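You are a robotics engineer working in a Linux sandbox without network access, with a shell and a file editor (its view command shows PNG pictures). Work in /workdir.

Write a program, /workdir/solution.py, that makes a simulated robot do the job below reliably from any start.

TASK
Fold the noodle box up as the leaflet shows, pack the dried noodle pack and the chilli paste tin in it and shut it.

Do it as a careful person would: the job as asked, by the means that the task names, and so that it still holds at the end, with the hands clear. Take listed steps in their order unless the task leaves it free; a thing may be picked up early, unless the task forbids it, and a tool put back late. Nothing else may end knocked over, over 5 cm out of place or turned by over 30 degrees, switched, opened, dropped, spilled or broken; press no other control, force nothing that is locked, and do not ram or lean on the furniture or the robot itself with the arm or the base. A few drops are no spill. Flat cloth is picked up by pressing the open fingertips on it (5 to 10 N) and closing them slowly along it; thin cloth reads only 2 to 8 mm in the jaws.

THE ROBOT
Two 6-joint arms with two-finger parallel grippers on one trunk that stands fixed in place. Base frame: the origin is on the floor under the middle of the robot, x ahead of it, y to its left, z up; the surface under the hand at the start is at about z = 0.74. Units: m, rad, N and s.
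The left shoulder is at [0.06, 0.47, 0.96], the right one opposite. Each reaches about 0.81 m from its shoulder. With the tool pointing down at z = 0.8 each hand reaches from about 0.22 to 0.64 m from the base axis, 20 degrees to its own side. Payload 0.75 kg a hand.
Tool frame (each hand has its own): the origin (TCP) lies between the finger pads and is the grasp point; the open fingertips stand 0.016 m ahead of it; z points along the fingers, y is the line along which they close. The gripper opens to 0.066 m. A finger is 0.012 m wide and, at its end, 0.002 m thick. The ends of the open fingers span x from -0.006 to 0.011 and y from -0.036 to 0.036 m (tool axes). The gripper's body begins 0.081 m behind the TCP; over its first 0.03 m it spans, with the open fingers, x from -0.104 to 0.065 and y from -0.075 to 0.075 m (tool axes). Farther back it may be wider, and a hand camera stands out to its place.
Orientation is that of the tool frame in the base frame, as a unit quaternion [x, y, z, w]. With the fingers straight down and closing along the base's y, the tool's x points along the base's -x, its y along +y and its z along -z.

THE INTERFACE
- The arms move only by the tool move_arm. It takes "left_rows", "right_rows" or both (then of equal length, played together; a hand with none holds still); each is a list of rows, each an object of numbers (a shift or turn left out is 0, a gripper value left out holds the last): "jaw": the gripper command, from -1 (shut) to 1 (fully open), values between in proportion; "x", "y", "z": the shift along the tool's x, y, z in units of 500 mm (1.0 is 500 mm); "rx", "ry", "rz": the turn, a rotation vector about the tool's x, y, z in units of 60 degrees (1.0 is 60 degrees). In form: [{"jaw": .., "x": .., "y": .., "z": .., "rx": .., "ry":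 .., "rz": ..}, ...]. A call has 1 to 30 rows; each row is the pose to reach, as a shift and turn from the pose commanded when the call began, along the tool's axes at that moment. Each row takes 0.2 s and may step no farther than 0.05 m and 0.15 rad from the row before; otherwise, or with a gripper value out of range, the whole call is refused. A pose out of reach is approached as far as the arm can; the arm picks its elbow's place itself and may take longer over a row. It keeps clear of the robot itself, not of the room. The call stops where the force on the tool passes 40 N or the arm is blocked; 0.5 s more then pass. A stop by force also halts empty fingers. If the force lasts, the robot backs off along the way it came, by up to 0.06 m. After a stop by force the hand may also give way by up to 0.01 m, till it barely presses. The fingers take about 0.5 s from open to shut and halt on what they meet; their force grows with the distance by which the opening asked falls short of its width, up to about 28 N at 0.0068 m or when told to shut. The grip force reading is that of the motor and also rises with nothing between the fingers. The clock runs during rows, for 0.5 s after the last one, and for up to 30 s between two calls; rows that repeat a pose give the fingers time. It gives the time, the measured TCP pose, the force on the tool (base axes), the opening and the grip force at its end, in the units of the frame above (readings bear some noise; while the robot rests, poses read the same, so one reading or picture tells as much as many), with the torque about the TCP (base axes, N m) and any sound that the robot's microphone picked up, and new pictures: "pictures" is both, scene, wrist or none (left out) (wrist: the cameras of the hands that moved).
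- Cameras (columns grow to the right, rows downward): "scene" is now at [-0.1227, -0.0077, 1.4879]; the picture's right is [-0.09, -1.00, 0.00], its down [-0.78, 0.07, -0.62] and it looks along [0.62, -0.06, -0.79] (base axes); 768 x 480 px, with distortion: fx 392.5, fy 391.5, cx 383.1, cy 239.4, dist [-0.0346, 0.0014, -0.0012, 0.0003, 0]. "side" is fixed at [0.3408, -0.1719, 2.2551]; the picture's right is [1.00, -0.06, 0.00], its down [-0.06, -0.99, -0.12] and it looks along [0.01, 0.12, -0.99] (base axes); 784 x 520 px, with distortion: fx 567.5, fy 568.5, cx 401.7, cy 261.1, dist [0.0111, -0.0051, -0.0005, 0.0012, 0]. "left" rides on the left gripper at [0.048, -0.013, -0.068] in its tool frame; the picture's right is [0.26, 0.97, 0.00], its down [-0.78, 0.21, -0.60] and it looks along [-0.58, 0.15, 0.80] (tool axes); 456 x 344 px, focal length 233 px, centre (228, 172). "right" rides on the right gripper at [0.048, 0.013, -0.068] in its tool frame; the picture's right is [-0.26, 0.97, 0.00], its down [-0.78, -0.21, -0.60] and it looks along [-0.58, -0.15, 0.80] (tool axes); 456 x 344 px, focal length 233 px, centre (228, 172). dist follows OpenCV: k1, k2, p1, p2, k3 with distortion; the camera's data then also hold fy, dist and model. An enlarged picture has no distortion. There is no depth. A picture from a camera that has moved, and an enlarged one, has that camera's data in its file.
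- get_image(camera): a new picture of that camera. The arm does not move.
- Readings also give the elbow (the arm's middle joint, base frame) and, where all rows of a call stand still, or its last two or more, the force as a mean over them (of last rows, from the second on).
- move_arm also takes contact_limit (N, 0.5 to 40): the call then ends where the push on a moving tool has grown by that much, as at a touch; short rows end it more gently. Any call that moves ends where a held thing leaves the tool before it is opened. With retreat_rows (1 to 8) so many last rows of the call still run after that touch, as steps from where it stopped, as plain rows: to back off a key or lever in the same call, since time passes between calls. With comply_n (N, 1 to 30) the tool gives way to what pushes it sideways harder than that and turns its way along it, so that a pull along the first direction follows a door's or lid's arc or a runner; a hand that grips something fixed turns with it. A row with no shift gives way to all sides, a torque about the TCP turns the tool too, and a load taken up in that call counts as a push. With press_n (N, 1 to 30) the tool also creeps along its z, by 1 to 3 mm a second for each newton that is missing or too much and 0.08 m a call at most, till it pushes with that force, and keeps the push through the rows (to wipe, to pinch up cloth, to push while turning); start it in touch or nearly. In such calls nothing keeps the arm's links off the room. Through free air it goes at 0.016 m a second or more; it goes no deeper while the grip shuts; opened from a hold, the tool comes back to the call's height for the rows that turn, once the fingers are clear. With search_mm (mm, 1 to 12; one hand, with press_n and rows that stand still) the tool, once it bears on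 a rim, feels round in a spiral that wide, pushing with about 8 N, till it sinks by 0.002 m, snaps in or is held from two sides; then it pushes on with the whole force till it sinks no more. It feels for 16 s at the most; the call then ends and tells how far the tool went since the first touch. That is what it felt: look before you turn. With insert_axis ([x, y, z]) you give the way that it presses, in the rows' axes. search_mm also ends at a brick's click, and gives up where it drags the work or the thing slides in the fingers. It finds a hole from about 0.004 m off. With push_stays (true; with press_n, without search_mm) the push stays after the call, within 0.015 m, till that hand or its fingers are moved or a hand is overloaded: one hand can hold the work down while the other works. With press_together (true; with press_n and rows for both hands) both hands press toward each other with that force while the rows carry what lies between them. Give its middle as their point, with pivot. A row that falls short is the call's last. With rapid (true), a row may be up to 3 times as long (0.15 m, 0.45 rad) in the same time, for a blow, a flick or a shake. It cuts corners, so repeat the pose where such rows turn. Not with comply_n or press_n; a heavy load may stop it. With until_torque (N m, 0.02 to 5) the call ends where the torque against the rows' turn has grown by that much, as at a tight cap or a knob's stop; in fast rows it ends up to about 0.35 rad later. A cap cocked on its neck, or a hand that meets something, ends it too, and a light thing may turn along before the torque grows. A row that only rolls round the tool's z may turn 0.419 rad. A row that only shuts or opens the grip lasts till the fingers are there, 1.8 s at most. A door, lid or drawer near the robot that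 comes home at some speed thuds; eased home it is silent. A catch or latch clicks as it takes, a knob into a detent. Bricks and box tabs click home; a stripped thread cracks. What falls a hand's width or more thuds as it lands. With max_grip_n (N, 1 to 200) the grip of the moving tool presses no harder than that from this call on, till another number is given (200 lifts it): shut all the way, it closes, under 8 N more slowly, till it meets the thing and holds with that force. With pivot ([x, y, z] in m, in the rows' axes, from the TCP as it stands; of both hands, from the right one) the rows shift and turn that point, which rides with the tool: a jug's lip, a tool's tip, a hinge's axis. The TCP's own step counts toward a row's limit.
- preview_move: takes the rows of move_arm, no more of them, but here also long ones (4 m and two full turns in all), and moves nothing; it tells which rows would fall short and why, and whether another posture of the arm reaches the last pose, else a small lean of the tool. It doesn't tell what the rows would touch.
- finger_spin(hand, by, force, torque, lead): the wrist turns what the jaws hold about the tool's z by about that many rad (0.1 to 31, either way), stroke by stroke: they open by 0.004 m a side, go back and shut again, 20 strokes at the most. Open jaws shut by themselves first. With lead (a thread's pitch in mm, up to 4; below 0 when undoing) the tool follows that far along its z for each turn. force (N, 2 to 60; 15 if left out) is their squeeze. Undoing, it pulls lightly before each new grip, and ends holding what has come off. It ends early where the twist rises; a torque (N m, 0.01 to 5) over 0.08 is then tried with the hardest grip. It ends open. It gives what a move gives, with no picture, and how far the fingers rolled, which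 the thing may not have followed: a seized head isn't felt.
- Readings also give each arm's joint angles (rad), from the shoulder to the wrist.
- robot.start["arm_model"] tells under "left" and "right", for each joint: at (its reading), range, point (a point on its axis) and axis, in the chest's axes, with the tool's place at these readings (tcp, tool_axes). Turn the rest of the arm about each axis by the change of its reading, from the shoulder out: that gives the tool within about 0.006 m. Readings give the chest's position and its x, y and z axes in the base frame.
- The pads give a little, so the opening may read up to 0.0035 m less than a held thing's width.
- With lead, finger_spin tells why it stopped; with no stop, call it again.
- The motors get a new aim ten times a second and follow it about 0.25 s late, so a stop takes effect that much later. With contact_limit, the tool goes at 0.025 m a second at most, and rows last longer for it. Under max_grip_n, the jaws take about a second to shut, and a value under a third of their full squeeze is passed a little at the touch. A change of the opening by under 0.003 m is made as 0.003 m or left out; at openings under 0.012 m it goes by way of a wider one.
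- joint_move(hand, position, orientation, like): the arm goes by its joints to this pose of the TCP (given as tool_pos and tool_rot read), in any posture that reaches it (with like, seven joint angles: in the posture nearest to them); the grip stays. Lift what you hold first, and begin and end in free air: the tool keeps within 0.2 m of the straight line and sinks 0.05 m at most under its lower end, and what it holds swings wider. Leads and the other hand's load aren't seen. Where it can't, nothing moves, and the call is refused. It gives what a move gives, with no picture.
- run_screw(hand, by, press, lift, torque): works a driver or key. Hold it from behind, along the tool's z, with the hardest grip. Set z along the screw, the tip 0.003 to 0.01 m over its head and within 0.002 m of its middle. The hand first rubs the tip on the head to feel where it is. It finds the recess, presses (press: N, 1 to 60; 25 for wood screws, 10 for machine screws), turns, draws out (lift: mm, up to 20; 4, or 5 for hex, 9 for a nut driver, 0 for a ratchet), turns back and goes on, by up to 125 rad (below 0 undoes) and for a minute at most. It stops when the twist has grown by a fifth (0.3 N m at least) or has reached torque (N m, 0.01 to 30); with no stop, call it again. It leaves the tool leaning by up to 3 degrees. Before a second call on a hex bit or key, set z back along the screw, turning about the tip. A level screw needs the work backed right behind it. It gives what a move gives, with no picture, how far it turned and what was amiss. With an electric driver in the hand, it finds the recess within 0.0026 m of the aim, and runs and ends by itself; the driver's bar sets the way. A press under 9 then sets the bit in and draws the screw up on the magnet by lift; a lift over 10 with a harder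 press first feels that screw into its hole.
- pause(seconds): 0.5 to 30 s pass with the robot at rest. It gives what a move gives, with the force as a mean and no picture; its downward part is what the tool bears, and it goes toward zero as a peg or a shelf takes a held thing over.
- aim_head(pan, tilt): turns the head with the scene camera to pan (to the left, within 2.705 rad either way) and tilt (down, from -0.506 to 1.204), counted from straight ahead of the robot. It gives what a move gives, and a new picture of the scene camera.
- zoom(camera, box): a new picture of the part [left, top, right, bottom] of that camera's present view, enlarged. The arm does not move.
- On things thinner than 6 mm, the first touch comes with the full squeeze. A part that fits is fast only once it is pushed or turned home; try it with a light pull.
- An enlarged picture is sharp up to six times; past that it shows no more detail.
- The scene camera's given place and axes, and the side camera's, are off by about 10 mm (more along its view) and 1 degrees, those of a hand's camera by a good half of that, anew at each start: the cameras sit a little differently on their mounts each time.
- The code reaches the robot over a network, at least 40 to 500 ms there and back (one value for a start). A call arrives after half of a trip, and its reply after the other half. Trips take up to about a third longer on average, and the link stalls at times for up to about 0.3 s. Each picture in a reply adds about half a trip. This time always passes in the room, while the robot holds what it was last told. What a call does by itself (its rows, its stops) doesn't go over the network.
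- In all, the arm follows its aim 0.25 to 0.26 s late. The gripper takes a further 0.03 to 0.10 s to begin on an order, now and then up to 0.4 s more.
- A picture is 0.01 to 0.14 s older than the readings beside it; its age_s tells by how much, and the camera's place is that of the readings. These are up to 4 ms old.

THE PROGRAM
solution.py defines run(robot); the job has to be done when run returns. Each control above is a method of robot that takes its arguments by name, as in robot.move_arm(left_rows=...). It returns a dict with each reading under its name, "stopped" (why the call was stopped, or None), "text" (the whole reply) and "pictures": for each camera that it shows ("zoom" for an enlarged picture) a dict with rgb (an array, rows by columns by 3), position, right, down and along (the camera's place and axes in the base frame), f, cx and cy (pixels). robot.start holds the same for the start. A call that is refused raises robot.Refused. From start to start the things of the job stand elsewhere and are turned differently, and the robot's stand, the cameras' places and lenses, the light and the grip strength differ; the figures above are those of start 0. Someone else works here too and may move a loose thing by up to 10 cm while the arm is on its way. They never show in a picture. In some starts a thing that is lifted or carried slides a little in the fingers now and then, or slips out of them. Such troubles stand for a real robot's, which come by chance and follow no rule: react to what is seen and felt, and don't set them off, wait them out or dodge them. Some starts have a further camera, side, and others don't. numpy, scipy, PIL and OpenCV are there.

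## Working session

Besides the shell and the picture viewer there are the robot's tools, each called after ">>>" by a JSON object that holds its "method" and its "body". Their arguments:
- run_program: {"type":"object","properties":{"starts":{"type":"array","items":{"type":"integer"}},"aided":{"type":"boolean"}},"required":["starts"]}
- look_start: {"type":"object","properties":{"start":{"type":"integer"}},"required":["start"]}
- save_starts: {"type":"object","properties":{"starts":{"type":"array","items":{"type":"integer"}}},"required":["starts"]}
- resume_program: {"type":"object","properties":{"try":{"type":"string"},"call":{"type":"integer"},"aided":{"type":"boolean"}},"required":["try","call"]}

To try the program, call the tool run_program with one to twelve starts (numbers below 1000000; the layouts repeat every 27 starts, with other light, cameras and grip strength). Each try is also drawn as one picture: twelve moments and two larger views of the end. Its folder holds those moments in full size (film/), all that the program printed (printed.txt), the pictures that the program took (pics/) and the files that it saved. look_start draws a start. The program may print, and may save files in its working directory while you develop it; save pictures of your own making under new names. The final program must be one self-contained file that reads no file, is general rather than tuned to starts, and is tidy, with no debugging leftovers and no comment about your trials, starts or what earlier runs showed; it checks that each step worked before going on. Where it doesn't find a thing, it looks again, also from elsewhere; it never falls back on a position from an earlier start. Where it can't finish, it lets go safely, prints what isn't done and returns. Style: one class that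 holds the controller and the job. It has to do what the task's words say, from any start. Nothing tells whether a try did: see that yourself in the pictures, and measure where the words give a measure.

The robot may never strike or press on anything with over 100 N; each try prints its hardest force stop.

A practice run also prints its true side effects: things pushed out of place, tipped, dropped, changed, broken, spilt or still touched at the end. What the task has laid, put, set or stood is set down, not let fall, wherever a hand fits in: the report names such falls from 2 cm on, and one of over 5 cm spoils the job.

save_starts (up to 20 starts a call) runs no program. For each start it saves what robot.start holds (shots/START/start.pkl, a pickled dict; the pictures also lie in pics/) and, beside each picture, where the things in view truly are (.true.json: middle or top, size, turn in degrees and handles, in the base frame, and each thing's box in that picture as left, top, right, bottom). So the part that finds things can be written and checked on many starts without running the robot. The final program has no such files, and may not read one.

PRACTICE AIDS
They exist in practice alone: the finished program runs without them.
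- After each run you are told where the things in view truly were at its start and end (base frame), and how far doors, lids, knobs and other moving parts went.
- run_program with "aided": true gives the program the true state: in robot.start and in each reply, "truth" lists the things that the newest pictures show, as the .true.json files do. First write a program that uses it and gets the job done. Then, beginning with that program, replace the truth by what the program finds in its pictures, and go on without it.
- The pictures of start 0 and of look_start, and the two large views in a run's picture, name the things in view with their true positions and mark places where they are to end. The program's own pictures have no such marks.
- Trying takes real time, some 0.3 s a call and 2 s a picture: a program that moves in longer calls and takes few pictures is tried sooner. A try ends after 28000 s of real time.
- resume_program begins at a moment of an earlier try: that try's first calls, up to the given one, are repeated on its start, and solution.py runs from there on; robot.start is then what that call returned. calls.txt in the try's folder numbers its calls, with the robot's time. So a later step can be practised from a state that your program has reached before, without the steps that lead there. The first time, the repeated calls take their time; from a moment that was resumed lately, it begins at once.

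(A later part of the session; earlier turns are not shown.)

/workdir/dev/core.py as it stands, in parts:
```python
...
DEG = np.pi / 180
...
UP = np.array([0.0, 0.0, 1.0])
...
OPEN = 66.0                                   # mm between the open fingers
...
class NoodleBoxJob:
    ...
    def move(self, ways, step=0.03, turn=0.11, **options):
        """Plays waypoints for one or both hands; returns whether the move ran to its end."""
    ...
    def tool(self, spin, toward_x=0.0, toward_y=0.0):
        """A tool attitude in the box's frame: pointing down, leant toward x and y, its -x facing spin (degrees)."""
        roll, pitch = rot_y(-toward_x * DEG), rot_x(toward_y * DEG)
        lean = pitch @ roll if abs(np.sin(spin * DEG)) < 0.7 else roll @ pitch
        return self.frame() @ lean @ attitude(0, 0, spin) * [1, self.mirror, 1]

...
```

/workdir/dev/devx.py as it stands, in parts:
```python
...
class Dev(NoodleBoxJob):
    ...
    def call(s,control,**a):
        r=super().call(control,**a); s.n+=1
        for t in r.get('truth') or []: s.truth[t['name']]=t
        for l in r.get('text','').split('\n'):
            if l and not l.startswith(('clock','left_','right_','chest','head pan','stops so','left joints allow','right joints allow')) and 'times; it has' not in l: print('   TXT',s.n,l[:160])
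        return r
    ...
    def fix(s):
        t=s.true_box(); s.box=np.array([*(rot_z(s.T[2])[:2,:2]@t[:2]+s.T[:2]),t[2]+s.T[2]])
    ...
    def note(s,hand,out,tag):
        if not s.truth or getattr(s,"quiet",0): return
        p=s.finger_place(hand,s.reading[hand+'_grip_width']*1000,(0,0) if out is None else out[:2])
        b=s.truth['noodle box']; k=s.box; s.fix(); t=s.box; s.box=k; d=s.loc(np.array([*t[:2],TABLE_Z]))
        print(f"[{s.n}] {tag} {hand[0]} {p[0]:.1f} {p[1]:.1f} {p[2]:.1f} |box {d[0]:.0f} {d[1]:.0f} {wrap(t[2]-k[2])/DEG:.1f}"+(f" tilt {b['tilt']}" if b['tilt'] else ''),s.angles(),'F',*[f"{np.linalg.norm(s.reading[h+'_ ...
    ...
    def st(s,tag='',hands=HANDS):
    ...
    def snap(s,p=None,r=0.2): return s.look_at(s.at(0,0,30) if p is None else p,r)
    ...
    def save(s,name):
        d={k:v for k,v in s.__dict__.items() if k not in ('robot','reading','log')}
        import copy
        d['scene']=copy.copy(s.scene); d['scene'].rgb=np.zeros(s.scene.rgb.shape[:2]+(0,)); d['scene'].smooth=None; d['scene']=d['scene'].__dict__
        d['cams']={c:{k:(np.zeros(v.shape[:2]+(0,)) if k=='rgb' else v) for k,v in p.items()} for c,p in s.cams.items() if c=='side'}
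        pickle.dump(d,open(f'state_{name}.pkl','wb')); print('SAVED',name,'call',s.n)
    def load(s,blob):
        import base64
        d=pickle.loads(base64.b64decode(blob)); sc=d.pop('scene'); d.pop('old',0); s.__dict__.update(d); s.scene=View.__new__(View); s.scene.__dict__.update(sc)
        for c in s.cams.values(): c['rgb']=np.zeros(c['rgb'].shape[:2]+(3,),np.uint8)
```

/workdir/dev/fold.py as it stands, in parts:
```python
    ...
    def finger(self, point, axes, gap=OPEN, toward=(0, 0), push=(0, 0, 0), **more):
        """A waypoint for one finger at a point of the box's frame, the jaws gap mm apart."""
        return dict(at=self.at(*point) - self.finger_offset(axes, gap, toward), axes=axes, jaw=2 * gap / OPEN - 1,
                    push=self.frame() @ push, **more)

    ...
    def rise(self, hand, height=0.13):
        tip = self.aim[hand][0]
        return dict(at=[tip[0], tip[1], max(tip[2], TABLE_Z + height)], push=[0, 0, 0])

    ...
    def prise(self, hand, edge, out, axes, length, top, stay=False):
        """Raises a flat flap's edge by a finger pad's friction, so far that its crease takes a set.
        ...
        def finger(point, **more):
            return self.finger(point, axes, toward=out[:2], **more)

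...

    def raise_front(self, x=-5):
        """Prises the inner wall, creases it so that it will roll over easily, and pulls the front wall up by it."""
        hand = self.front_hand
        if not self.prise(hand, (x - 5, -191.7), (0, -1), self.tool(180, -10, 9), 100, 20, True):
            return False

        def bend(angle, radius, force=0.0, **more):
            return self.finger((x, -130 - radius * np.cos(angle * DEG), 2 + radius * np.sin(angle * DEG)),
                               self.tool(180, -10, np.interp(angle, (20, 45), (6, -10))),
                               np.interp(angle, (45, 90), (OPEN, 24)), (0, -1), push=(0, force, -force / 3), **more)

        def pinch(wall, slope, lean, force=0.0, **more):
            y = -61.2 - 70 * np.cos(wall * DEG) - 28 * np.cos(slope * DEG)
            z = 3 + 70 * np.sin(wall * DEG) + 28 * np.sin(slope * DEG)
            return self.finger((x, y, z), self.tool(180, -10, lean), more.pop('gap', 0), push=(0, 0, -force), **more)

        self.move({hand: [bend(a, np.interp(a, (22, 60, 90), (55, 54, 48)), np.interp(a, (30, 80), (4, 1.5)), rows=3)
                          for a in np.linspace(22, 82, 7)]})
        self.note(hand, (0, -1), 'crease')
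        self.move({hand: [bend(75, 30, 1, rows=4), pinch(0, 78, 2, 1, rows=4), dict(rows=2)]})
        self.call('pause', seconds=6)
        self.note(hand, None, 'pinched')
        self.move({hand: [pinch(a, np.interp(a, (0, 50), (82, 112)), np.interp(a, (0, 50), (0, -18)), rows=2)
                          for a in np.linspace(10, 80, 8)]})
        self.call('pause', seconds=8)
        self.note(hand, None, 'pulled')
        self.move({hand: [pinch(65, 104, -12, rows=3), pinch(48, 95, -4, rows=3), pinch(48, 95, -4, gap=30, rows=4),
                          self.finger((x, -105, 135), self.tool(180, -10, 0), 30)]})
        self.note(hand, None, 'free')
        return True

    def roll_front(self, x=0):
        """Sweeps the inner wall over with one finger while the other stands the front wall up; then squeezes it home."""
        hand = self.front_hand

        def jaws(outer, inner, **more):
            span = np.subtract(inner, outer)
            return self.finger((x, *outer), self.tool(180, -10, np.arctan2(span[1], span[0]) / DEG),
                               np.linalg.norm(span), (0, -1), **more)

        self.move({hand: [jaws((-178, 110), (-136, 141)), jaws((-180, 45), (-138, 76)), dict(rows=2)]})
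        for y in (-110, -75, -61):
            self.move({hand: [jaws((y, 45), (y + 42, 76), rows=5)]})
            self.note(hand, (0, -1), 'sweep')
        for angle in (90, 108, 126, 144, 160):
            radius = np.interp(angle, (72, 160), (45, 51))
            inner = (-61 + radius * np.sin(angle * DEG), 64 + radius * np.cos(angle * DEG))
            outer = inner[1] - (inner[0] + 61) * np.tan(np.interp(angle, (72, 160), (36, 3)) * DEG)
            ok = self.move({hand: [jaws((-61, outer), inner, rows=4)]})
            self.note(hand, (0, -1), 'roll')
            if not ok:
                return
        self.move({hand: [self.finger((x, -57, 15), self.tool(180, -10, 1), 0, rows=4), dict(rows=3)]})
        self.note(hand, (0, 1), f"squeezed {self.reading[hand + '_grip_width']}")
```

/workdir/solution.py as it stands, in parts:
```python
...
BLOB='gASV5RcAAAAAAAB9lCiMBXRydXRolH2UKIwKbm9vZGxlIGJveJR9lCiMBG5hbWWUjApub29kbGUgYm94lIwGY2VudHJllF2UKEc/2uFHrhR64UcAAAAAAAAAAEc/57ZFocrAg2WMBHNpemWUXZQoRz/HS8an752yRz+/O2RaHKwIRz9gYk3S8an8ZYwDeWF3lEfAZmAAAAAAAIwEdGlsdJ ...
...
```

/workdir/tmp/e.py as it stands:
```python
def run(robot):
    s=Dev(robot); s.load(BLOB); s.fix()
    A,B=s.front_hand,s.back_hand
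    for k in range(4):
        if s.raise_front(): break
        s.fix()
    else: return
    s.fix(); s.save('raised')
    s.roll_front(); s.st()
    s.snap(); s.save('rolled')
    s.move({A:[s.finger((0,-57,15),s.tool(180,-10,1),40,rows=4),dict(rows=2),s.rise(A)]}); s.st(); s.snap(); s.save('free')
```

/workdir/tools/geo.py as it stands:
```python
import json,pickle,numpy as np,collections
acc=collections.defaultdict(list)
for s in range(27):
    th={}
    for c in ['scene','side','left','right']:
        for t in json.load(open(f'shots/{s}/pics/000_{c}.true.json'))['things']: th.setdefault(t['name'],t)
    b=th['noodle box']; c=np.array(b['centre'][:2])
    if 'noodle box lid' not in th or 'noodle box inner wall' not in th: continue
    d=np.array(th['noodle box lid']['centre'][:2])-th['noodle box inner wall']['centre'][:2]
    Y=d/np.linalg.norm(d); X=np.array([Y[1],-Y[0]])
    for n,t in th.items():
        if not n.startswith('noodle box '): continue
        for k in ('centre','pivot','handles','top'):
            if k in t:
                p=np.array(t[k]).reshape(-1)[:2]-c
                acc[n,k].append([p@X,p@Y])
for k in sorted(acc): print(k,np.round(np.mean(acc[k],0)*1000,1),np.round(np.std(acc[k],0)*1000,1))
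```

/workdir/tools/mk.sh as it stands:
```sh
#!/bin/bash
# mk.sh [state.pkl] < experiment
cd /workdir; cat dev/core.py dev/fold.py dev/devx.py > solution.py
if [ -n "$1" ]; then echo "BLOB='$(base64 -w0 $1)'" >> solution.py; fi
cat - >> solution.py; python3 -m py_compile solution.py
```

View /workdir/tmp/leaf.png

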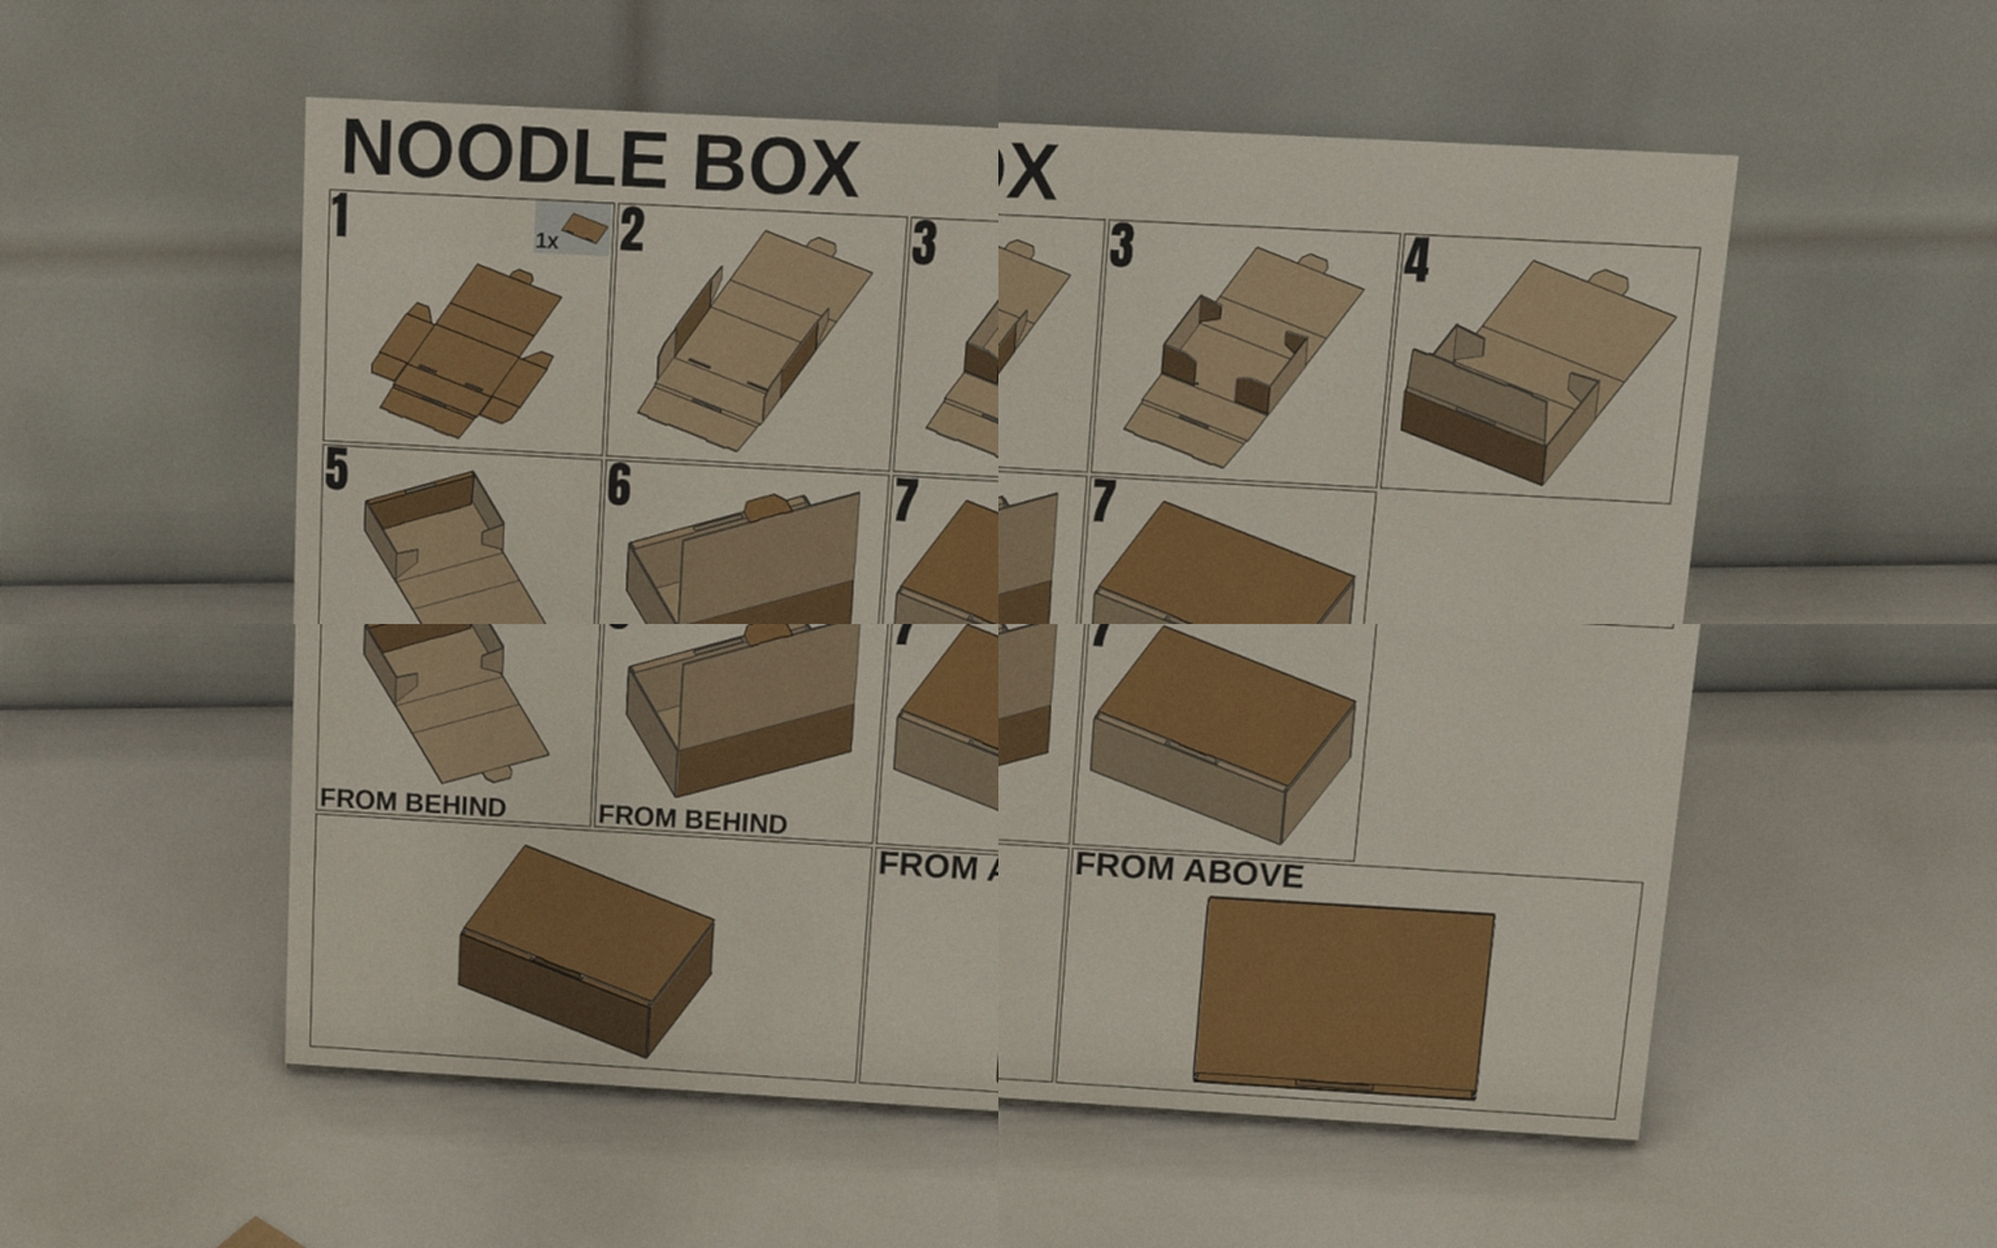

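```bash
cd /workdir; cat runs/041_start6/printed.txt | tail -60; echo ------; cat runs/039_start6/printed.txt | tail -50; cat tools/sheet.py; cat dev/geo.py; cat tools/dry.py
```

```text
[104] off l -6.1 -189.0 8.5 |box 1 -0 0.0 S-=87 S+=88 F-=86 F+=87 B-=88 B+=84 FW=2.2 WT=1.3 F 8 20
[108] off l -7.2 -187.7 9.4 |box 0 1 0.0 WT=3.2 IW=2.9 F 7 21
[109] up 14.8 l -7.3 -185.8 20.9 |box 0 1 0.0 FW=4.4 WT=6 IW=6 F 6 21
[110] crease l -0.7 -133.6 50.8 |box 0 2 0.0 FW=1.9 WT=12 IW=72 F 11 21
[112] pinched l -2.7 -131.4 35.3 |box 0 1 0.3 FW=-0.0 WT=2.9 IW=83 F 11 20
[114] pulled l -5.2 -65.3 100.9 |box 0 1 0.0 F-=88 FW=75 WT=0.4 IW=35 F 12 20
[115] free l -4.8 -102.9 137.4 |box 0 1 0.0 F-=86 FW=40 IW=49 F 5 21
SAVED raised call 115
[117] sweep l -2.7 -109.4 48.0 |box 0 0 0.0 FW=64 WT=6 IW=81 F 9 19
[118] sweep l -2.7 -75.6 46.9 |box 0 0 0.0 S-=86 F-=90 F+=90 FW=90 IW=75 F 7 21
[119] sweep l -2.5 -61.0 47.5 |box 0 0 0.0 IW=77 F 9 20
[120] roll l -3.1 -60.3 41.5 |box 0 0 0.0 WT=8 IW=91 F 8 20
[121] roll l -3.8 -59.9 35.4 |box 0 0 0.0 WT=9 IW=105 F 8 21
[122] roll l -3.4 -60.2 28.6 |box -1 1 -0.6 IW=125 F 9 21
[123] roll l -3.1 -59.6 22.3 |box -1 1 -0.6 IW=142 F 9 21
[124] roll l -4.1 -58.8 20.3 |box -2 2 -0.9 WT=18 IW=148 F 9 21
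[125] squeezed 0.0051 l -4.9 -52.7 19.9 |box -2 2 -0.9 S-=87 WT=31 F 7 21
[125]  |l -10.2 -55.3 20.9 e -4.8 1.8 5.0 F 2 -6 3 |r -1.3 44.2 6.1 e -1.7 2.3 -0.1 F 1 1 21 |box -2 2 -0.9 
SAVED rolled call 126
[127]  |l -3.5 -58.1 132.4 e 1.9 -1.1 2.4 F -1 1 -5 |r -1.3 44.2 6.1 e -1.7 2.3 -0.1 F 0 1 20 |box -2 2 -0.9 F-=86 F+=88 FW=51 WT=13 IW=86
SAVED free call 128
------
[104] off l -5.2 -189.1 8.8 |box 1 -0 0.0 S-=87 S+=88 F-=86 F+=87 B-=88 B+=84 FW=2.3 WT=1.4 F 6 20
[108] off l -7.7 -187.8 9.6 |box 1 1 0.2 WT=2.7 IW=2.4 F 8 21
[109] up 15.3 l -7.6 -185.5 21.4 |box 0 1 0.0 FW=4.0 WT=7 IW=6 F 7 21
[110] crease 22 l -7.3 -184.3 21.5 |box 0 1 0.0 FW=-0.1 WT=11 IW=11 F 15 21
[111] crease 33 l -7.9 -179.4 32.3 |box 0 1 0.2 WT=15 IW=18 F 15 21
[112] crease 45 l -8.0 -173.7 40.5 |box 0 1 0.2 IW=29 F 17 21
[113] crease 56 l -7.1 -160.4 48.8 |box 0 2 0.0 WT=9 IW=50 F 4 23
[114] crease 67 l -1.3 -145.2 50.2 |box 0 2 0.0 FW=2.1 WT=11 IW=62 F 9 21
[115] crease 79 l -1.1 -136.5 51.3 |box 0 2 0.0 WT=13 IW=69 F 5 21
[116] crease 90 l -1.4 -127.1 50.8 |box 0 2 0.2 IW=78 F 11 22
[117] pinched l -2.6 -123.9 32.9 |box 0 2 0.0 FW=0.7 WT=4.9 IW=92 F 15 21
[119] creased l -2.0 -119.3 30.9 |box 0 1 0.2 WT=7 IW=101 F 5 20
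[120] pulled l -2.2 -117.3 47.5 |box 0 1 0.2 FW=14 IW=86 F 11 21
[121] pulled l -2.8 -106.5 70.1 |box 0 1 0.0 FW=34 WT=4.9 IW=68 F 6 20
[122] pulled l -3.3 -85.4 90.1 |box -1 1 -0.3 FW=59 WT=1.3 IW=47 F 16 20
[124] free l -5.5 -112.2 122.7 |box -1 2 -0.3 FW=30 IW=57 F 6 21
SAVED raised call 124
[125] under l -0.1 -124.5 65.9 |box 0 0 0.0  F 8 20
[126] up 65 l -2.1 -100.1 84.0 |box 0 0 0.0 FW=46 IW=63 F 8 21
[127] up 80 l -1.5 -77.7 90.8 |box 0 0 0.0 FW=54 WT=3.6 IW=72 F 7 20
[128] up 95 l -2.0 -53.8 93.0 |box 0 0 0.0 FW=58 WT=5 IW=83 F 9 21
[129] up 110 l -1.4 -23.3 101.2 |box 0 0 0.0 F-=88 F+=89 FW=78 WT=8 IW=84 F 16 20
[130] roll 75 l -1.5 -51.2 70.8 |box 0 0 0.0 F-=90 F+=90 FW=90 WT=14 IW=103 F 14 20
[131] roll 90 l -1.6 -50.0 62.2 |box 0 0 0.0 S-=90 S+=90 FW=86 WT=97 IW=27 F 16 20
[133] roll 105 l -1.9 -47.8 61.3 |box 0 0 0.0 FW=88 WT=99 IW=29 F 18 20
[134] roll 120 l -2.1 -45.5 59.8 |box 0 0 0.0 FW=90 WT=104 F 22 19
[135] roll 135 l -2.9 -45.4 59.0 |box 0 0 0.0 IW=34 F 21 21
[137] roll 150 l -3.4 -45.6 58.7 |box -1 1 0.0 IW=40 F 21 22
[138] lower l -3.4 -30.0 59.6 |box -1 1 -0.3 WT=105 F 31 21
[139] squeezed 0.0 l -5.6 -45.1 58.3 |box -2 2 -0.9 IW=44 F 19 21
SAVED rolled call 140
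import sys,glob,cv2,numpy as np,os
# sheet.py [run] [cols] [width] [first] [last] [pattern]
a=sys.argv[1:]
run=sorted(glob.glob('/workdir/runs/*'))[-1] if not a or a[0]=='-' else glob.glob(f'/workdir/runs/{a[0]}*')[0]
cols=int(a[1]) if len(a)>1 else 3; W=int(a[2]) if len(a)>2 else 520
lo=int(a[3]) if len(a)>3 else 1; hi=int(a[4]) if len(a)>4 else 9999; pat=a[5] if len(a)>5 else ''
F=[f for f in sorted(glob.glob(run+'/pics/*.png')) if lo<=int(os.path.basename(f).split('_')[0])<=hi and pat in f]
I=[]
for f in F:
    im=cv2.imread(f); im=(255*(im/255.)**0.75).astype(np.uint8)
    H=W*5//8; k=min(W/im.shape[1],H/im.shape[0]); r=cv2.resize(im,None,fx=k,fy=k,interpolation=cv2.INTER_AREA)
    o=np.zeros((H,W,3),np.uint8); o[:r.shape[0],:r.shape[1]]=r[:H,:W]
    cv2.putText(o,os.path.basename(f)[:-4],(4,16),0,0.5,(0,255,255),1); I.append(o)
while len(I)%cols: I.append(I[0]*0)
cv2.imwrite('/workdir/tmp/sheet.jpg',np.vstack([np.hstack(I[i:i+cols]) for i in range(0,len(I),cols)]),[1,88]); print(run,len(F))
"""Offline clearance model of the arms, and a drawing tool."""
import sys; sys.path.insert(0,'/workdir/dev')
from core import *
from scipy.spatial import ConvexHull
import itertools
def bx(x,y,z): return np.array(list(itertools.product(x,y,z)),float)
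def ring(r,z,n=8): return np.array([[r*np.cos(a),r*np.sin(a),z] for a in (np.arange(n)+.5)*2*np.pi/n])
class Part:
    def __init__(s,name,v):
        s.name=name; s.v=np.array(v,float)*MM; h=ConvexHull(s.v); s.eq=np.unique(h.equations.round(6),axis=0); s.tri=h.simplices; s.n=h.equations[:,:3]
        e={tuple(sorted(p)) for t in h.simplices for p in itertools.combinations(t,2)}
        s.p=np.vstack([s.v]+[np.linspace(s.v[a],s.v[b],2+int(np.linalg.norm(s.v[a]-s.v[b])/0.012))[1:-1] for a,b in e])
        s.c=s.v.mean(0); s.r=np.linalg.norm(s.v-s.c,axis=1).max()
def finger(k): return Part('finger',np.vstack([bx((-3,8),(0,2*k),[0]),bx((-22,20),(8*k,25*k),[-57]),bx((-28,28),(8*k,26*k),[-70]),bx((-20,20),(8*k,26*k),[-92])]))
F={1:finger(1),-1:finger(-1)}
BODY=[Part('rail',bx((-24,24),(-76,76),(-92,-118))),Part('motor',bx((-40,18),(-24,24),(-102,-152))),Part('d405',np.vstack([bx([-40],(-24,24),(-128,-152)),bx([-64],(-26,26),(-128,-157)),bx([-104],(-26,26),(-110,-140))])),Part('wrist',np.vstack([ring(36,-150),ring(36,-235)]))]
CAM={h:Part('cam',bx((42,65),(-13*SIDE[h]-12,-13*SIDE[h]+12),(-88,-111))) for h in HANDS}
FORE=[Part('fore',np.vstack([ring(32,10),ring(52,-50),ring(52,-110)])),Part('fore2',np.vstack([ring(35,-110),ring(35,-320)]))]
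PLATE=Part('plate',bx((-300,180),(-600,600),(600,830)))
def arm(hand,tip,axes,jaw):
    q,st=inverse(hand,tip,axes); o=tip-axes@[TIP[0],0,0]; g=(jaw+1)*0.0165
    P=[(F[k],o+axes[:,1]*g*k,axes) for k in (1,-1)]+[(p,o,axes) for p in BODY+[CAM[hand]]]
    m=-SIDE[hand]; up=rot_z(m*q[0])@rot_y(q[1]); fore=up@rot_y(q[2]-np.pi/2)@rot_y(np.pi/2); w=tip-axes@WRIST_TO_TIP
    return P+[(p,w,fore) for p in FORE]
def sd(A,pts):
    p,o,R=A; l=(pts-o)@R; return (l@p.eq[:,:3].T+p.eq[:,3]).max(1).min()
def gap(As,Bs):
    best=(0.2,'','')
    for A in As:
        for B in Bs:
            if np.linalg.norm(A[1]+A[2]@A[0].c-B[1]-B[2]@B[0].c)-A[0].r-B[0].r>best[0]: continue
            d=min(sd(A,B[0].p@B[2].T+B[1]),sd(B,A[0].p@A[2].T+A[1]))
            if d<best[0]: best=(d,A[0].name,B[0].name)
    return best
def low(As): return min(((A[0].v@A[2].T+A[1])[:,2].min()-TABLE_Z,A[0].name) for A in As if A[0].name!='finger')
def plate(As): return min((sd((PLATE,np.zeros(3),np.eye(3)),A[0].p@A[2].T+A[1]),A[0].name) for A in As)
def frames(ang):
    T={}
    for n,(par,pt,ax,_) in PANELS.items():
        if par is None: T[n]=(np.eye(3),np.zeros(3)); continue
        R=rot(ax,ang.get(n,0)*DEG); c=np.array([*pt,1.0]); Rp,tp=T[par]; T[n]=(Rp@R,Rp@(c-R@c)+tp)
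    return T
PP={n:Part(n,[(x,y,z) for x,y in v[3] for z in (0,2)]) for n,v in PANELS.items()}
def boxparts(box,ang):
    Rb=rot_z(box[2]); ob=np.array([box[0],box[1],TABLE_Z])
    return [(PP[n],ob+Rb@t*MM,Rb@R) for n,(R,t) in frames(ang).items()]
def limits(hand,tip,axes):
    q,st=inverse(hand,tip,axes); o=[]
    if st>0.592: o.append(f'stretch {st:.3f}')
    if q[1]>1.2: o.append(f'q2 {q[1]:.2f}')
    if q[4]<0.2: o.append(f'q5 {q[4]:.2f}')
    if q[4]>2.15: o.append(f'q5 {q[4]:.2f}')
    if abs(q[5])>3.0: o.append(f'q6 {q[5]:.2f}')
    if abs(q[3])>2.2: o.append(f'q4 {q[3]:.2f}')
    return o
def draw(parts,centre,az,el,size=420,span=0.5,label=''):
    d=-np.array([np.cos(el*DEG)*np.cos(az*DEG),np.cos(el*DEG)*np.sin(az*DEG),np.sin(el*DEG)]); r=unit(np.cross(d,UP)); u=np.cross(d,r)
    im=np.full((size,size,3),235,np.uint8); Z=np.full((size,size),9.0); yy,xx=np.mgrid[:size,:size]
    for (p,o,R),col in parts:
        W=p.v@R.T+o-centre; V=np.stack([W@r,W@u],1)/span*size+size/2; D=W@d
        for t,n in zip(p.tri,p.n@R.T):
            if n@d>-1e-4: continue
            m=np.zeros((size,size),np.uint8); cv2.fillConvexPoly(m,np.round(V[t]).astype(np.int32),1); k=m>0
            if not k.any(): continue
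            try: c=np.linalg.solve(np.c_[V[t],np.ones(3)],D[t])
            except Exception: continue
            z=np.clip(c[0]*xx[k]+c[1]*yy[k]+c[2],D[t].min(),D[t].max()); ok=z<Z[k]; iy,ix=yy[k][ok],xx[k][ok]; Z[iy,ix]=z[ok]
            im[iy,ix]=np.array(col)*(0.55+0.45*abs(n@unit(-d+0.6*r-0.7*u)))
    cv2.putText(im,label,(4,14),0,0.45,(0,0,160)); return im
def scene(box,ang,hands):
    P=[(b,(110,170,215)) for b in boxparts(box,ang)]
    for h,a in hands.items(): P+=[(x,(200,130,110) if h=='left' else (110,190,120)) for x in arm(h,*a)]
    return P
"""dry.py state.pkl : plays solution.py on an ideal robot and reports reach and clearance."""
import traceback,sys,pickle,importlib.util; sys.path.insert(0,'/workdir/dev')
from geo import *
sp=importlib.util.spec_from_file_location('sol','/workdir/solution.py'); M=importlib.util.module_from_spec(sp); sp.loader.exec_module(M)
st=pickle.load(open(sys.argv[1],'rb'))
class Fake:
    def __init__(s):
        s.P={h:st['sent'][h] for h in HANDS}; s.jaw=dict(st['jaw']); s.n=st['n']; s.start=s.rep(); s.last=''
    def rep(s):
        r={'stopped':None,'text':'','clock':0}
        for h,(t,R) in s.P.items():
            r[h+'_tool_pos']=t-R@TIP; r[h+'_tool_rot']=Rotation.from_matrix(R).as_quat(); r[h+'_contact_force']=np.zeros(3); r[h+'_grip_width']=(s.jaw[h]+1)*0.033; r[h+'_grasp_force']=0
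        return r
    def check(s):
        A={h:arm(h,*s.P[h],s.jaw[h]) for h in HANDS}; g=gap(A['left'],A['right']); o={}
        if g[0]<0.02: o['arms']=(g[0],f'{g[0]*1000:.0f} {g[1]}/{g[2]}')
        for h in HANDS:
            l=limits(h,*s.P[h]); p=plate(A[h]); w=low(A[h])
            if l: o[h]=(0,' '.join(l))
            if p[0]<0.012: o[h+' plate']=(p[0],f'{p[0]*1000:.0f} {p[1]}')
            if w[0]<0.005: o[h+' table']=(w[0],f'{w[0]*1000:.0f} {w[1]}')
        return o
    def move_arm(s,left_rows=None,right_rows=None,**k):
        s.n+=1; S=dict(s.P); R={'left':left_rows,'right':right_rows}; W={}
        for i in range(len(left_rows or right_rows)):
            for h,rows in R.items():
                if rows:
                    r=rows[i]; t,A=S[h]; B=A@from_vector(np.array([r['rx'],r['ry'],r['rz']])*60*DEG)
                    s.P[h]=(t-A@TIP+A@[r['x'],r['y'],r['z']]*0.5+B@TIP,B); s.jaw[h]=r['jaw']
            for a,b in s.check().items():
                if a not in W or b[0]<=W[a][0]: W[a]=b
        t='; '.join(f'{a}: {b[1]}' for a,b in W.items())
        if t and t!=s.last: print('!!',s.n,[f.name for f in traceback.extract_stack() if f.filename.endswith('solution.py')][1:-3][-2:],t)
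        s.last=t
        return s.rep()
    def joint_move(s,hand,position,orientation,like=None):
        s.n+=1; R=Rotation.from_quat(orientation).as_matrix(); s.P[hand]=(np.array(position)+R@TIP,R); o=s.check()
        if o: print('!! jump',s.n,o)
        return s.rep()
    def pause(s,**k): s.n+=1; return s.rep()
M.Dev.snap=M.Dev.side=lambda *a,**k:None
if '-v' not in sys.argv: M.print=lambda *a,**k:None
M.Dev.save=lambda *a:None
M.Dev.fix=lambda *a:None
M.Dev.pose=lambda s,h:s.aim[h] if h in s.aim else s.read_pose(h)
M.LIFT_LEAD=-1e-6
M.run(Fake())
```

```bash
cd /workdir; tail -32 runs/038_start6/printed.txt | cut -c1-190; sed -n '/def raise_front/,/^import pickle/p' runs/038_start6/solution.py; sed -n '/^def run/,$p' runs/038_start6/solution.py
```

```text
SAVED held call 100
[104] off l -6.4 -189.0 9.0 |box 1 -0 0.0 S-=87 S+=88 F-=86 F+=87 B-=88 B+=84 FW=2.2 WT=1.5 F 7 20
[108] off l -4.8 -188.0 9.3 |box 0 1 0.2 IW=2.0 F 6 20
[109] up 13.0 l -4.6 -185.3 22.9 |box 0 1 0.0 FW=4.6 WT=7 IW=6 F 7 22
[110] crease 20 l -4.8 -181.0 29.2 |box 0 1 0.0 FW=0.4 WT=14 IW=14 F 6 21
[111] crease 31 l -5.0 -171.6 44.0 |box 0 1 0.0 WT=24 IW=18 F 5 21
[112] crease 42 l -4.6 -164.5 53.0 |box 0 1 0.0 FW=3.3 WT=30 F 5 20
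[113] crease 53 l -3.5 -153.6 62.7 |box 0 1 0.0 FW=8 WT=36 F 5 21
[114] crease 64 l -3.1 -143.9 67.4 |box 0 1 0.0 FW=9 WT=44 F 10 21
[115] crease 75 l -3.1 -133.2 71.6 |box 0 1 0.0 FW=10 WT=52 F 11 20
[116] crease 86 l -3.4 -123.2 73.1 |box 0 1 0.0 WT=61 F 10 20
[117] crease 97 l -3.2 -110.2 70.8 |box 0 1 0.0 FW=9 WT=75 F 10 20
[118] carried l -3.5 -108.9 71.1 |box 0 1 0.0 WT=78 IW=17 F 6 19
[119] free l -4.5 -197.2 71.7 |box 0 1 0.0 FW=0.7 WT=44 IW=7 F 9 20
SAVED raised call 119
[120] under l -1.2 -166.4 25.8 |box 0 0 0.0  F 6 20
[121] up 30 l -1.9 -150.3 55.3 |box 0 0 0.0 FW=5 WT=52 F 5 20
[122] up 50 l -1.2 -126.6 78.4 |box 0 0 0.0 FW=12 WT=66 IW=11 F 5 21
[123] up 70 l -2.3 -95.8 94.7 |box 0 0 0.0 FW=7 WT=64 F 7 20
[124] up 90 l -2.6 -63.6 99.0 |box 0 0 0.0 FW=8 WT=84 IW=14 F 8 20
[125] up 110 l -3.2 -30.8 92.5 |box 0 0 0.0 FW=10 WT=108 F 9 21
[126] roll 75 l -1.0 -59.2 53.2 |box 0 0 0.0 FW=0.0 WT=52 IW=6 F 7 21
[127] roll 90 l -1.8 -59.3 47.3 |box 0 0 0.0  F 9 21
[129] roll 105 l -0.7 -60.7 42.0 |box 0 0 0.0  F 8 20
[130] roll 120 l -0.7 -60.4 38.5 |box 0 0 0.0  F 10 21
[131] roll 135 l -0.9 -60.9 35.3 |box 0 0 0.0  F 9 20
[133] roll 150 l -0.5 -62.0 32.9 |box 0 0 0.0  F 10 20
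[134] lower l -0.5 -47.4 25.1 |box 0 0 0.0  F 4 21
[135] squeezed 0.0 l -0.1 -56.8 24.0 |box 0 0 0.0  F 13 20
SAVED rolled call 136
def run(robot):
    s=Dev(robot); s.load(BLOB); s.fix()
    A,B=s.front_hand,s.back_hand
    s.quiet=1
    for side in (-1,1):
        s.fold_over(A,(91*side,-30),(side,0),s.side_attitude(side),62,145,10); s.fix()
    for side in (1,-1):
        s.fold_ear(side,-1); s.fix()
    s.let_up(B); s.fix()
    s.drag_blank(np.array([s.box[0],0.0,np.pi])); s.fix()
    s.hold_down(A,0,-92); s.fix()
    for side in (1,-1):
        s.fold_ear(side,1); s.fix()
    s.let_up(A); s.move({A:[s.finger((-10,-200,120),s.tool(180,-12,9),toward=(0,-1))]})
    s.hold_down(B,0,45,30,13,45); s.fix(); s.quiet=0; s.save("held")
    for k in range(4):
        if s.crease_roll(): break
        s.fix()
    else: return
    s.fix(); s.save('raised')
    s.roll_front()
    s.snap(); s.save('rolled')
```

```bash
cd /workdir; sed -n '/def crease_roll/,/def roll_front/p' runs/038_start6/solution.py
```

```text
    def crease_roll(self):
        """Prises the inner wall and bends it up about the wall top's crease, so that it will roll over easily."""
        hand = self.front_hand
        if not self.prise(hand, (-10, -191.7), (0, -1), self.tool(180, -10, 9), 100, 22, True):
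            return False
        axes, x = self.aim[hand][1], self.finger_place(hand, toward=(0, -1))[0]

        def finger(angle, radius, force=0.0, **more):
            return self.finger((x, -120 - radius * np.cos(angle * DEG), 8 + radius * np.sin(angle * DEG)), axes,
                               toward=(0, -1), push=(0, force, 0), **more)

        for a in np.linspace(20, 97, 8):
            self.move({hand: [finger(a, np.interp(a, (20, 60, 97), (64, 65, 62)), np.interp(a, (30, 80), (3, 1.2)), rows=3)]})
            self.note(hand, (0, -1), f'crease {a:.0f}')
        self.call('pause', seconds=8)
        self.note(hand, (0, -1), 'carried')
        self.move({hand: [finger(a, 62, rows=2) for a in (85, 70, 55, 40)] + [finger(40, 100)]})
        self.note(hand, (0, -1), 'free')
        return True

    def roll_front(self, x=0):
```

```bash
cd /workdir; python3 - <<'E'
s=open('dev/fold.py').read()
i=s.index("    def raise_front"); j=s.index("    def roll_front")
new='''    def raise_front(self, x=-5):
        """Prises the inner wall, breaks the wall top's crease so that it will roll over, and pulls the front wall up."""
        hand = self.front_hand
        if not self.prise(hand, (x - 5, -191.7), (0, -1), self.tool(180, -10, 9), 100, 20, True):
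            return False

        def chain(wall, top, inner, along):
            angles = np.cumsum([wall, top, inner]) * DEG
            return np.array([x, -61.2 - np.cos(angles) @ [62, 8, along], 1 + np.sin(angles) @ [62, 8, along]])

        def bend(wall, top, inner, below, lean, force, gap=OPEN, **more):
            return self.finger(chain(wall, top, inner, 60.5 - below), self.tool(180, -10, lean), gap, (0, -1),
                               push=(0, force, -force / 5), **more)

        def pinch(wall, slope, lean, force=0.0, **more):
            return self.finger(chain(wall, slope - wall, 0, 28) + 2 * UP, self.tool(180, -10, lean), more.pop('gap', 0),
                               push=(0, 0, -force), **more)

        for way in ((7, 9, 9, 1, 2, 2.5), (8, 12, 12, 2, -4, 2.6), (7, 17, 16, 3, -8, 2.8), (6, 30, 16, 4, -10, 2.2),
                    (5, 45, 16, 7, -10, 1.6, 55), (3, 60, 15, 11, -10, 1.5, 40), (2, 75, 14, 15, -10, 1.5, 24)):
            self.move({hand: [bend(*way, rows=4)]})
            self.note(hand, (0, -1), 'crease')
        self.move({hand: [bend(0, 65, 10, 30, -10, 1, 24, rows=4), pinch(0, 84, -4, 1, rows=4), dict(rows=2)]})
        self.call('pause', seconds=6)
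        self.note(hand, None, 'pinched')
        self.move({hand: [pinch(a, np.interp(a, (0, 50), (86, 112)), np.interp(a, (0, 50), (-4, -18)), rows=2)
                          for a in np.linspace(10, 80, 8)]})
        self.call('pause', seconds=8)
        self.note(hand, None, 'pulled')
        self.move({hand: [pinch(65, 104, -12, rows=3), pinch(48, 95, -4, rows=3), pinch(48, 95, -4, gap=30, rows=4),
                          self.finger((x, -105, 135), self.tool(180, -10, 0), 30)]})
        self.note(hand, None, 'free')
        return True

'''
open('dev/fold.py','w').write(s[:i]+new+s[j:])
E
tools/mk.sh runs/038_start6/state_held.pkl < tmp/e.py; python3 tools/dry.py runs/038_start6/state_held.pkl 2>&1 | tail
```

```text
!! 119 ['raise_front'] arms: 13 rail/d405
!! 129 ['roll_front'] arms: 12 rail/d405
!! 130 ['roll_front'] arms: 10 rail/d405
!! 132 [] arms: 11 rail/d405
```

>>> {"method": "resume_program", "body": {"try": "038_start6", "call": 100, "aided": true}}

```text
start 6: the program ran to its end; ended at 414 s after 34 calls; force stops 0; side effects: noodle box is still touched; picture: runs/042_start6/film.png
truly, at the start (base frame, m): noodle box middle [0.42, -0.045, 0.741], turned 170.0 degrees; dried noodle pack middle [0.367, 0.402, 0.749], turned 80.0 degrees; noodle box inside top [0.419, -0.047, 0.742], turned 170.0 degrees; chilli paste tin middle [0.459, -0.44, 0.748], turned -48.0 degrees; noodle box right front ear middle [0.314, 0.061, 0.741], turned to -0.0 degrees (shut 90.0, open 0.0); noodle box lid middle [0.389, -0.226, 0.741], turned to 0.0 degrees (shut 90.0, open 0.0); noodle box front wall middle [0.435, 0.046, 0.741], turned to -0.0 degrees (shut 90.0, open 0.0); noodle box wall top middle [0.441, 0.081, 0.741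], turned to -0.0 degrees (shut 90.0, open 0.0); noodle box inner wall middle [0.447, 0.115, 0.741], turned to -0.0 degrees (shut 90.0, open 0.0); noodle box right side middle [0.299, -0.024, 0.741], turned to 0.0 degrees (shut 90.0, open 0.0); noodle box lid tongue middle [0.377, -0.296, 0.741], turned to 0.0 degrees (shut 90.0, open 0.0); noodle box back wall middle [0.404, -0.137, 0.741], turned to -0.0 degrees (shut 90.0, open 0.0); noodle box right back ear middle [0.28, -0.097, 0.741], turned to 0.0 degrees (shut 90.0, open 0.0); noodle box left back ear middle [0.535, -0.14, 0.741], turned to 0.0 degrees (shut 90.0, open 0.0); noodle box left front ear middle [0.554, 0.02, 0.741], turned to -0.0 degrees (shut 90.0, open 0.0); noodle box left side middle [0.54, -0.065, 0.741], turned to 0.0 degrees (shut 90.0, open 0.0)
truly, at the end (base frame, m): noodle box middle [0.421, -0.002, 0.741], turned -179.0 degrees; dried noodle pack middle [0.367, 0.402, 0.749], turned 80.0 degrees; noodle box inside top [0.421, -0.005, 0.742], turned -179.0 degrees; chilli paste tin middle [0.459, -0.44, 0.748], turned -48.0 degrees; noodle box back wall middle [0.422, -0.096, 0.741], turned to 0.2 degrees (shut 90.0, open 0.0); noodle box inner wall middle [0.42, 0.071, 0.816], turned to 31.3 degrees (shut 90.0, open 0.0); noodle box right back ear middle [0.346, -0.064, 0.779], turned to 84.2 degrees (shut 90.0, open 0.0); noodle box left back ear middle [0.499, -0.06, 0.78], turned to 87.8 degrees (shut 90.0, open 0.0); noodle box wall top middle [0.42, 0.097, 0.793], turned to 58.7 degrees (shut 90.0, open 0.0); noodle box right side middle [0.329, -0.003, 0.772], turned to 88.3 degrees (shut 90.0, open 0.0); noodle box left side middle [0.514, -0.001, 0.772], turned to 87.1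 degrees (shut 90.0, open 0.0); noodle box front wall middle [0.42, 0.079, 0.765], turned to 51.2 degrees (shut 90.0, open 0.0); noodle box left front ear middle [0.486, 0.059, 0.773], turned to 86.2 degrees (shut 90.0, open 0.0); noodle box right front ear middle [0.356, 0.057, 0.772], turned to 87.6 degrees (shut 90.0, open 0.0); noodle box lid middle [0.424, -0.186, 0.741], turned to -0.1 degrees (shut 90.0, open 0.0); noodle box lid tongue middle [0.425, -0.257, 0.741], turned to 1.1 degrees (shut 90.0, open 0.0)
truly, parts that move: noodle box right front ear turns from 90 (shut) to 0 (open) degrees: -0 at the start, -0 to 91 on the way, 87.6 at the end; noodle box lid turns from 90 (shut) to 0 (open) degrees: 0 at the start, -0.1 to 0 on the way, -0.1 at the end; noodle box front wall turns from 90 (shut) to 0 (open) degrees: -0 at the start, -0.1 to 90.4 on the way, 51.2 at the end; noodle box wall top turns from 90 (shut) to 0 (open) degrees: -0 at the start, -0 to 102.7 on the way, 58.7 at the end; noodle box inner wall turns from 90 (shut) to 0 (open) degrees: -0 at the start, -0.1 to 58.9 on the way, 31.3 at the end; noodle box right side turns from 90 (shut) to 0 (open) degrees: 0 at the start, 0 to 90 on the way, 88.3 at the end; noodle box lid tongue turns from 90 (shut) to 0 (open) degrees: 0 at the start, 0 to 1.2 on the way, 1.1 at the end; noodle box back wall turns from 90 (shut) to 0 (open) degrees: -0 at the start, -0 to 0.3 on the way, 0.2 at the end
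[104] off l -5.5 -188.9 9.1 |box 1 -0 0.0 S-=87 S+=88 F-=86 F+=87 B-=88 B+=84 FW=2.3 WT=1.4 F 8 20
[108] off l -6.4 -187.9 9.7 |box 1 1 0.2 WT=2.8 IW=2.5 F 7 21
[109] up 15.7 l -6.3 -185.8 20.9 |box 1 1 0.3 FW=3.9 WT=7 IW=6 F 7 21
[110] crease l -5.9 -182.6 35.6 |box 1 1 0.3 FW=9 WT=8 IW=8 F 10 22
[111] crease l -5.5 -179.1 43.8 |box 1 1 0.3 FW=11 WT=11 IW=10 F 10 21
[112] crease l -5.6 -174.7 48.4 |box 1 1 0.3 FW=8 WT=18 IW=15 F 13 21
[113] crease l -5.8 -164.0 56.4 |box 1 1 0.3 FW=4.9 WT=34 F 10 21
[114] crease l -5.6 -150.2 61.4 |box 1 1 0.3 FW=1.1 WT=49 IW=18 F 11 21
[115] crease l -3.8 -135.4 60.5 |box 1 1 0.3 FW=-0.1 WT=64 F 11 21
[116] crease l -2.5 -121.3 57.7 |box 1 1 0.3 FW=3.1 WT=75 IW=16 F 11 20
[118] pinched l -1.7 -121.5 40.4 |box 1 1 0.3 WT=73 F 7 20
[120] pulled l -3.3 -59.1 96.3 |box 0 1 0.0 F-=88 F+=89 FW=78 WT=30 IW=1.4 F 12 19
[121] free l -5.4 -106.1 133.0 |box 0 1 0.0 F-=86 FW=43 WT=40 IW=4.5 F 11 20
SAVED raised call 121
[123] sweep l -1.4 -108.4 47.3 |box 0 0 0.0 FW=67 WT=62 IW=9 F 8 20
[124] sweep l -3.0 -75.5 46.9 |box 0 0 0.0 F-=94 F+=91 FW=90 WT=58 F 9 20
[125] sweep l -4.5 -62.9 48.1 |box 0 0 0.0 WT=62 IW=10 F 8 20
[126] roll l -4.6 -62.0 42.9 |box 0 0 0.0 WT=75 IW=13 F 9 21
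[127] roll l -4.8 -61.3 35.4 |box 0 0 0.0 S-=89 WT=91 IW=16 F 9 20
[128] roll l -4.7 -60.1 30.4 |box 0 0 0.0 S-=90 S+=90 F-=92 WT=102 IW=25 F 8 21
[129] roll l -5.1 -59.6 25.9 |box -1 1 -0.3 F-=91 IW=47 F 9 21
[130] roll l -5.9 -58.4 26.8 |box -1 1 -0.6 F-=90 IW=58 F 16 21
[131] squeezed 0.0206 l -6.0 -38.1 28.4 |box -1 1 -0.6 F+=90 F 9 21
[131]  |l -11.3 -48.5 29.0 e -5.9 8.5 13.0 F 3 -3 8 |r -0.6 43.7 6.0 e -1.0 1.8 -0.2 F 1 1 21 |box -1 1 -0.6 
SAVED rolled call 132
[133]  |l -5.6 -56.1 129.2 e -0.2 0.9 -0.8 F -1 1 -5 |r -0.6 43.7 6.0 e -1.0 1.8 -0.2 F 1 1 21 |box -1 1 -0.6 S-=87 S+=88 F-=86 F+=88 FW=51 WT=59 IW=31
SAVED free call 134
```

```bash
cd /workdir; python3 - <<'E'
s=open('dev/fold.py').read()
i=s.index("        for angle in (90, 108, 126, 144, 160):")
new='''        for angle in (90, 108, 124, 136):
            radius = np.interp(angle, (72, 136), (45, 50))
            inner = (-61 + radius * np.sin(angle * DEG), 64 + radius * np.cos(angle * DEG))
            outer = inner[1] - (inner[0] + 61) * np.tan(np.interp(angle, (72, 136), (36, 8)) * DEG)
            ok = self.move({hand: [jaws((-61, outer), inner, rows=4)]})
            self.note(hand, (0, -1), 'roll')
            if not ok:
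                return
        for gap in (27, 20, 14, 9, 4):
            self.move({hand: [jaws((-61, 27 - gap / 10), (-61 + gap, 27), rows=3)]})
            self.note(hand, (0, 1), f"squeezed {self.reading[hand + '_grip_width']}")
'''
open('dev/fold.py','w').write(s[:i]+new)
E
cat > tmp/e.py <<'E'
def run(robot):
    s=Dev(robot); s.load(BLOB); s.fix()
    A,B=s.front_hand,s.back_hand
    s.roll_front(); s.st()
    s.snap(); s.save('rolled')
    s.move({A:[s.finger((0,-57,24),s.tool(180,-10,1),4,rows=4),dict(rows=2)]}); s.note(A,None,'down')
    s.move({A:[s.finger((0,-57,24),s.tool(180,-10,1),14,rows=4),dict(rows=2)]}); s.note(A,None,'open')
    s.move({A:[s.finger((0,-57,24),s.tool(180,-10,1),30,rows=4),dict(rows=2),s.rise(A)]}); s.st(); s.snap(); s.save('free')
E
tools/mk.sh runs/042_start6/state_raised.pkl < tmp/e.py
```

```text
(no output)
```

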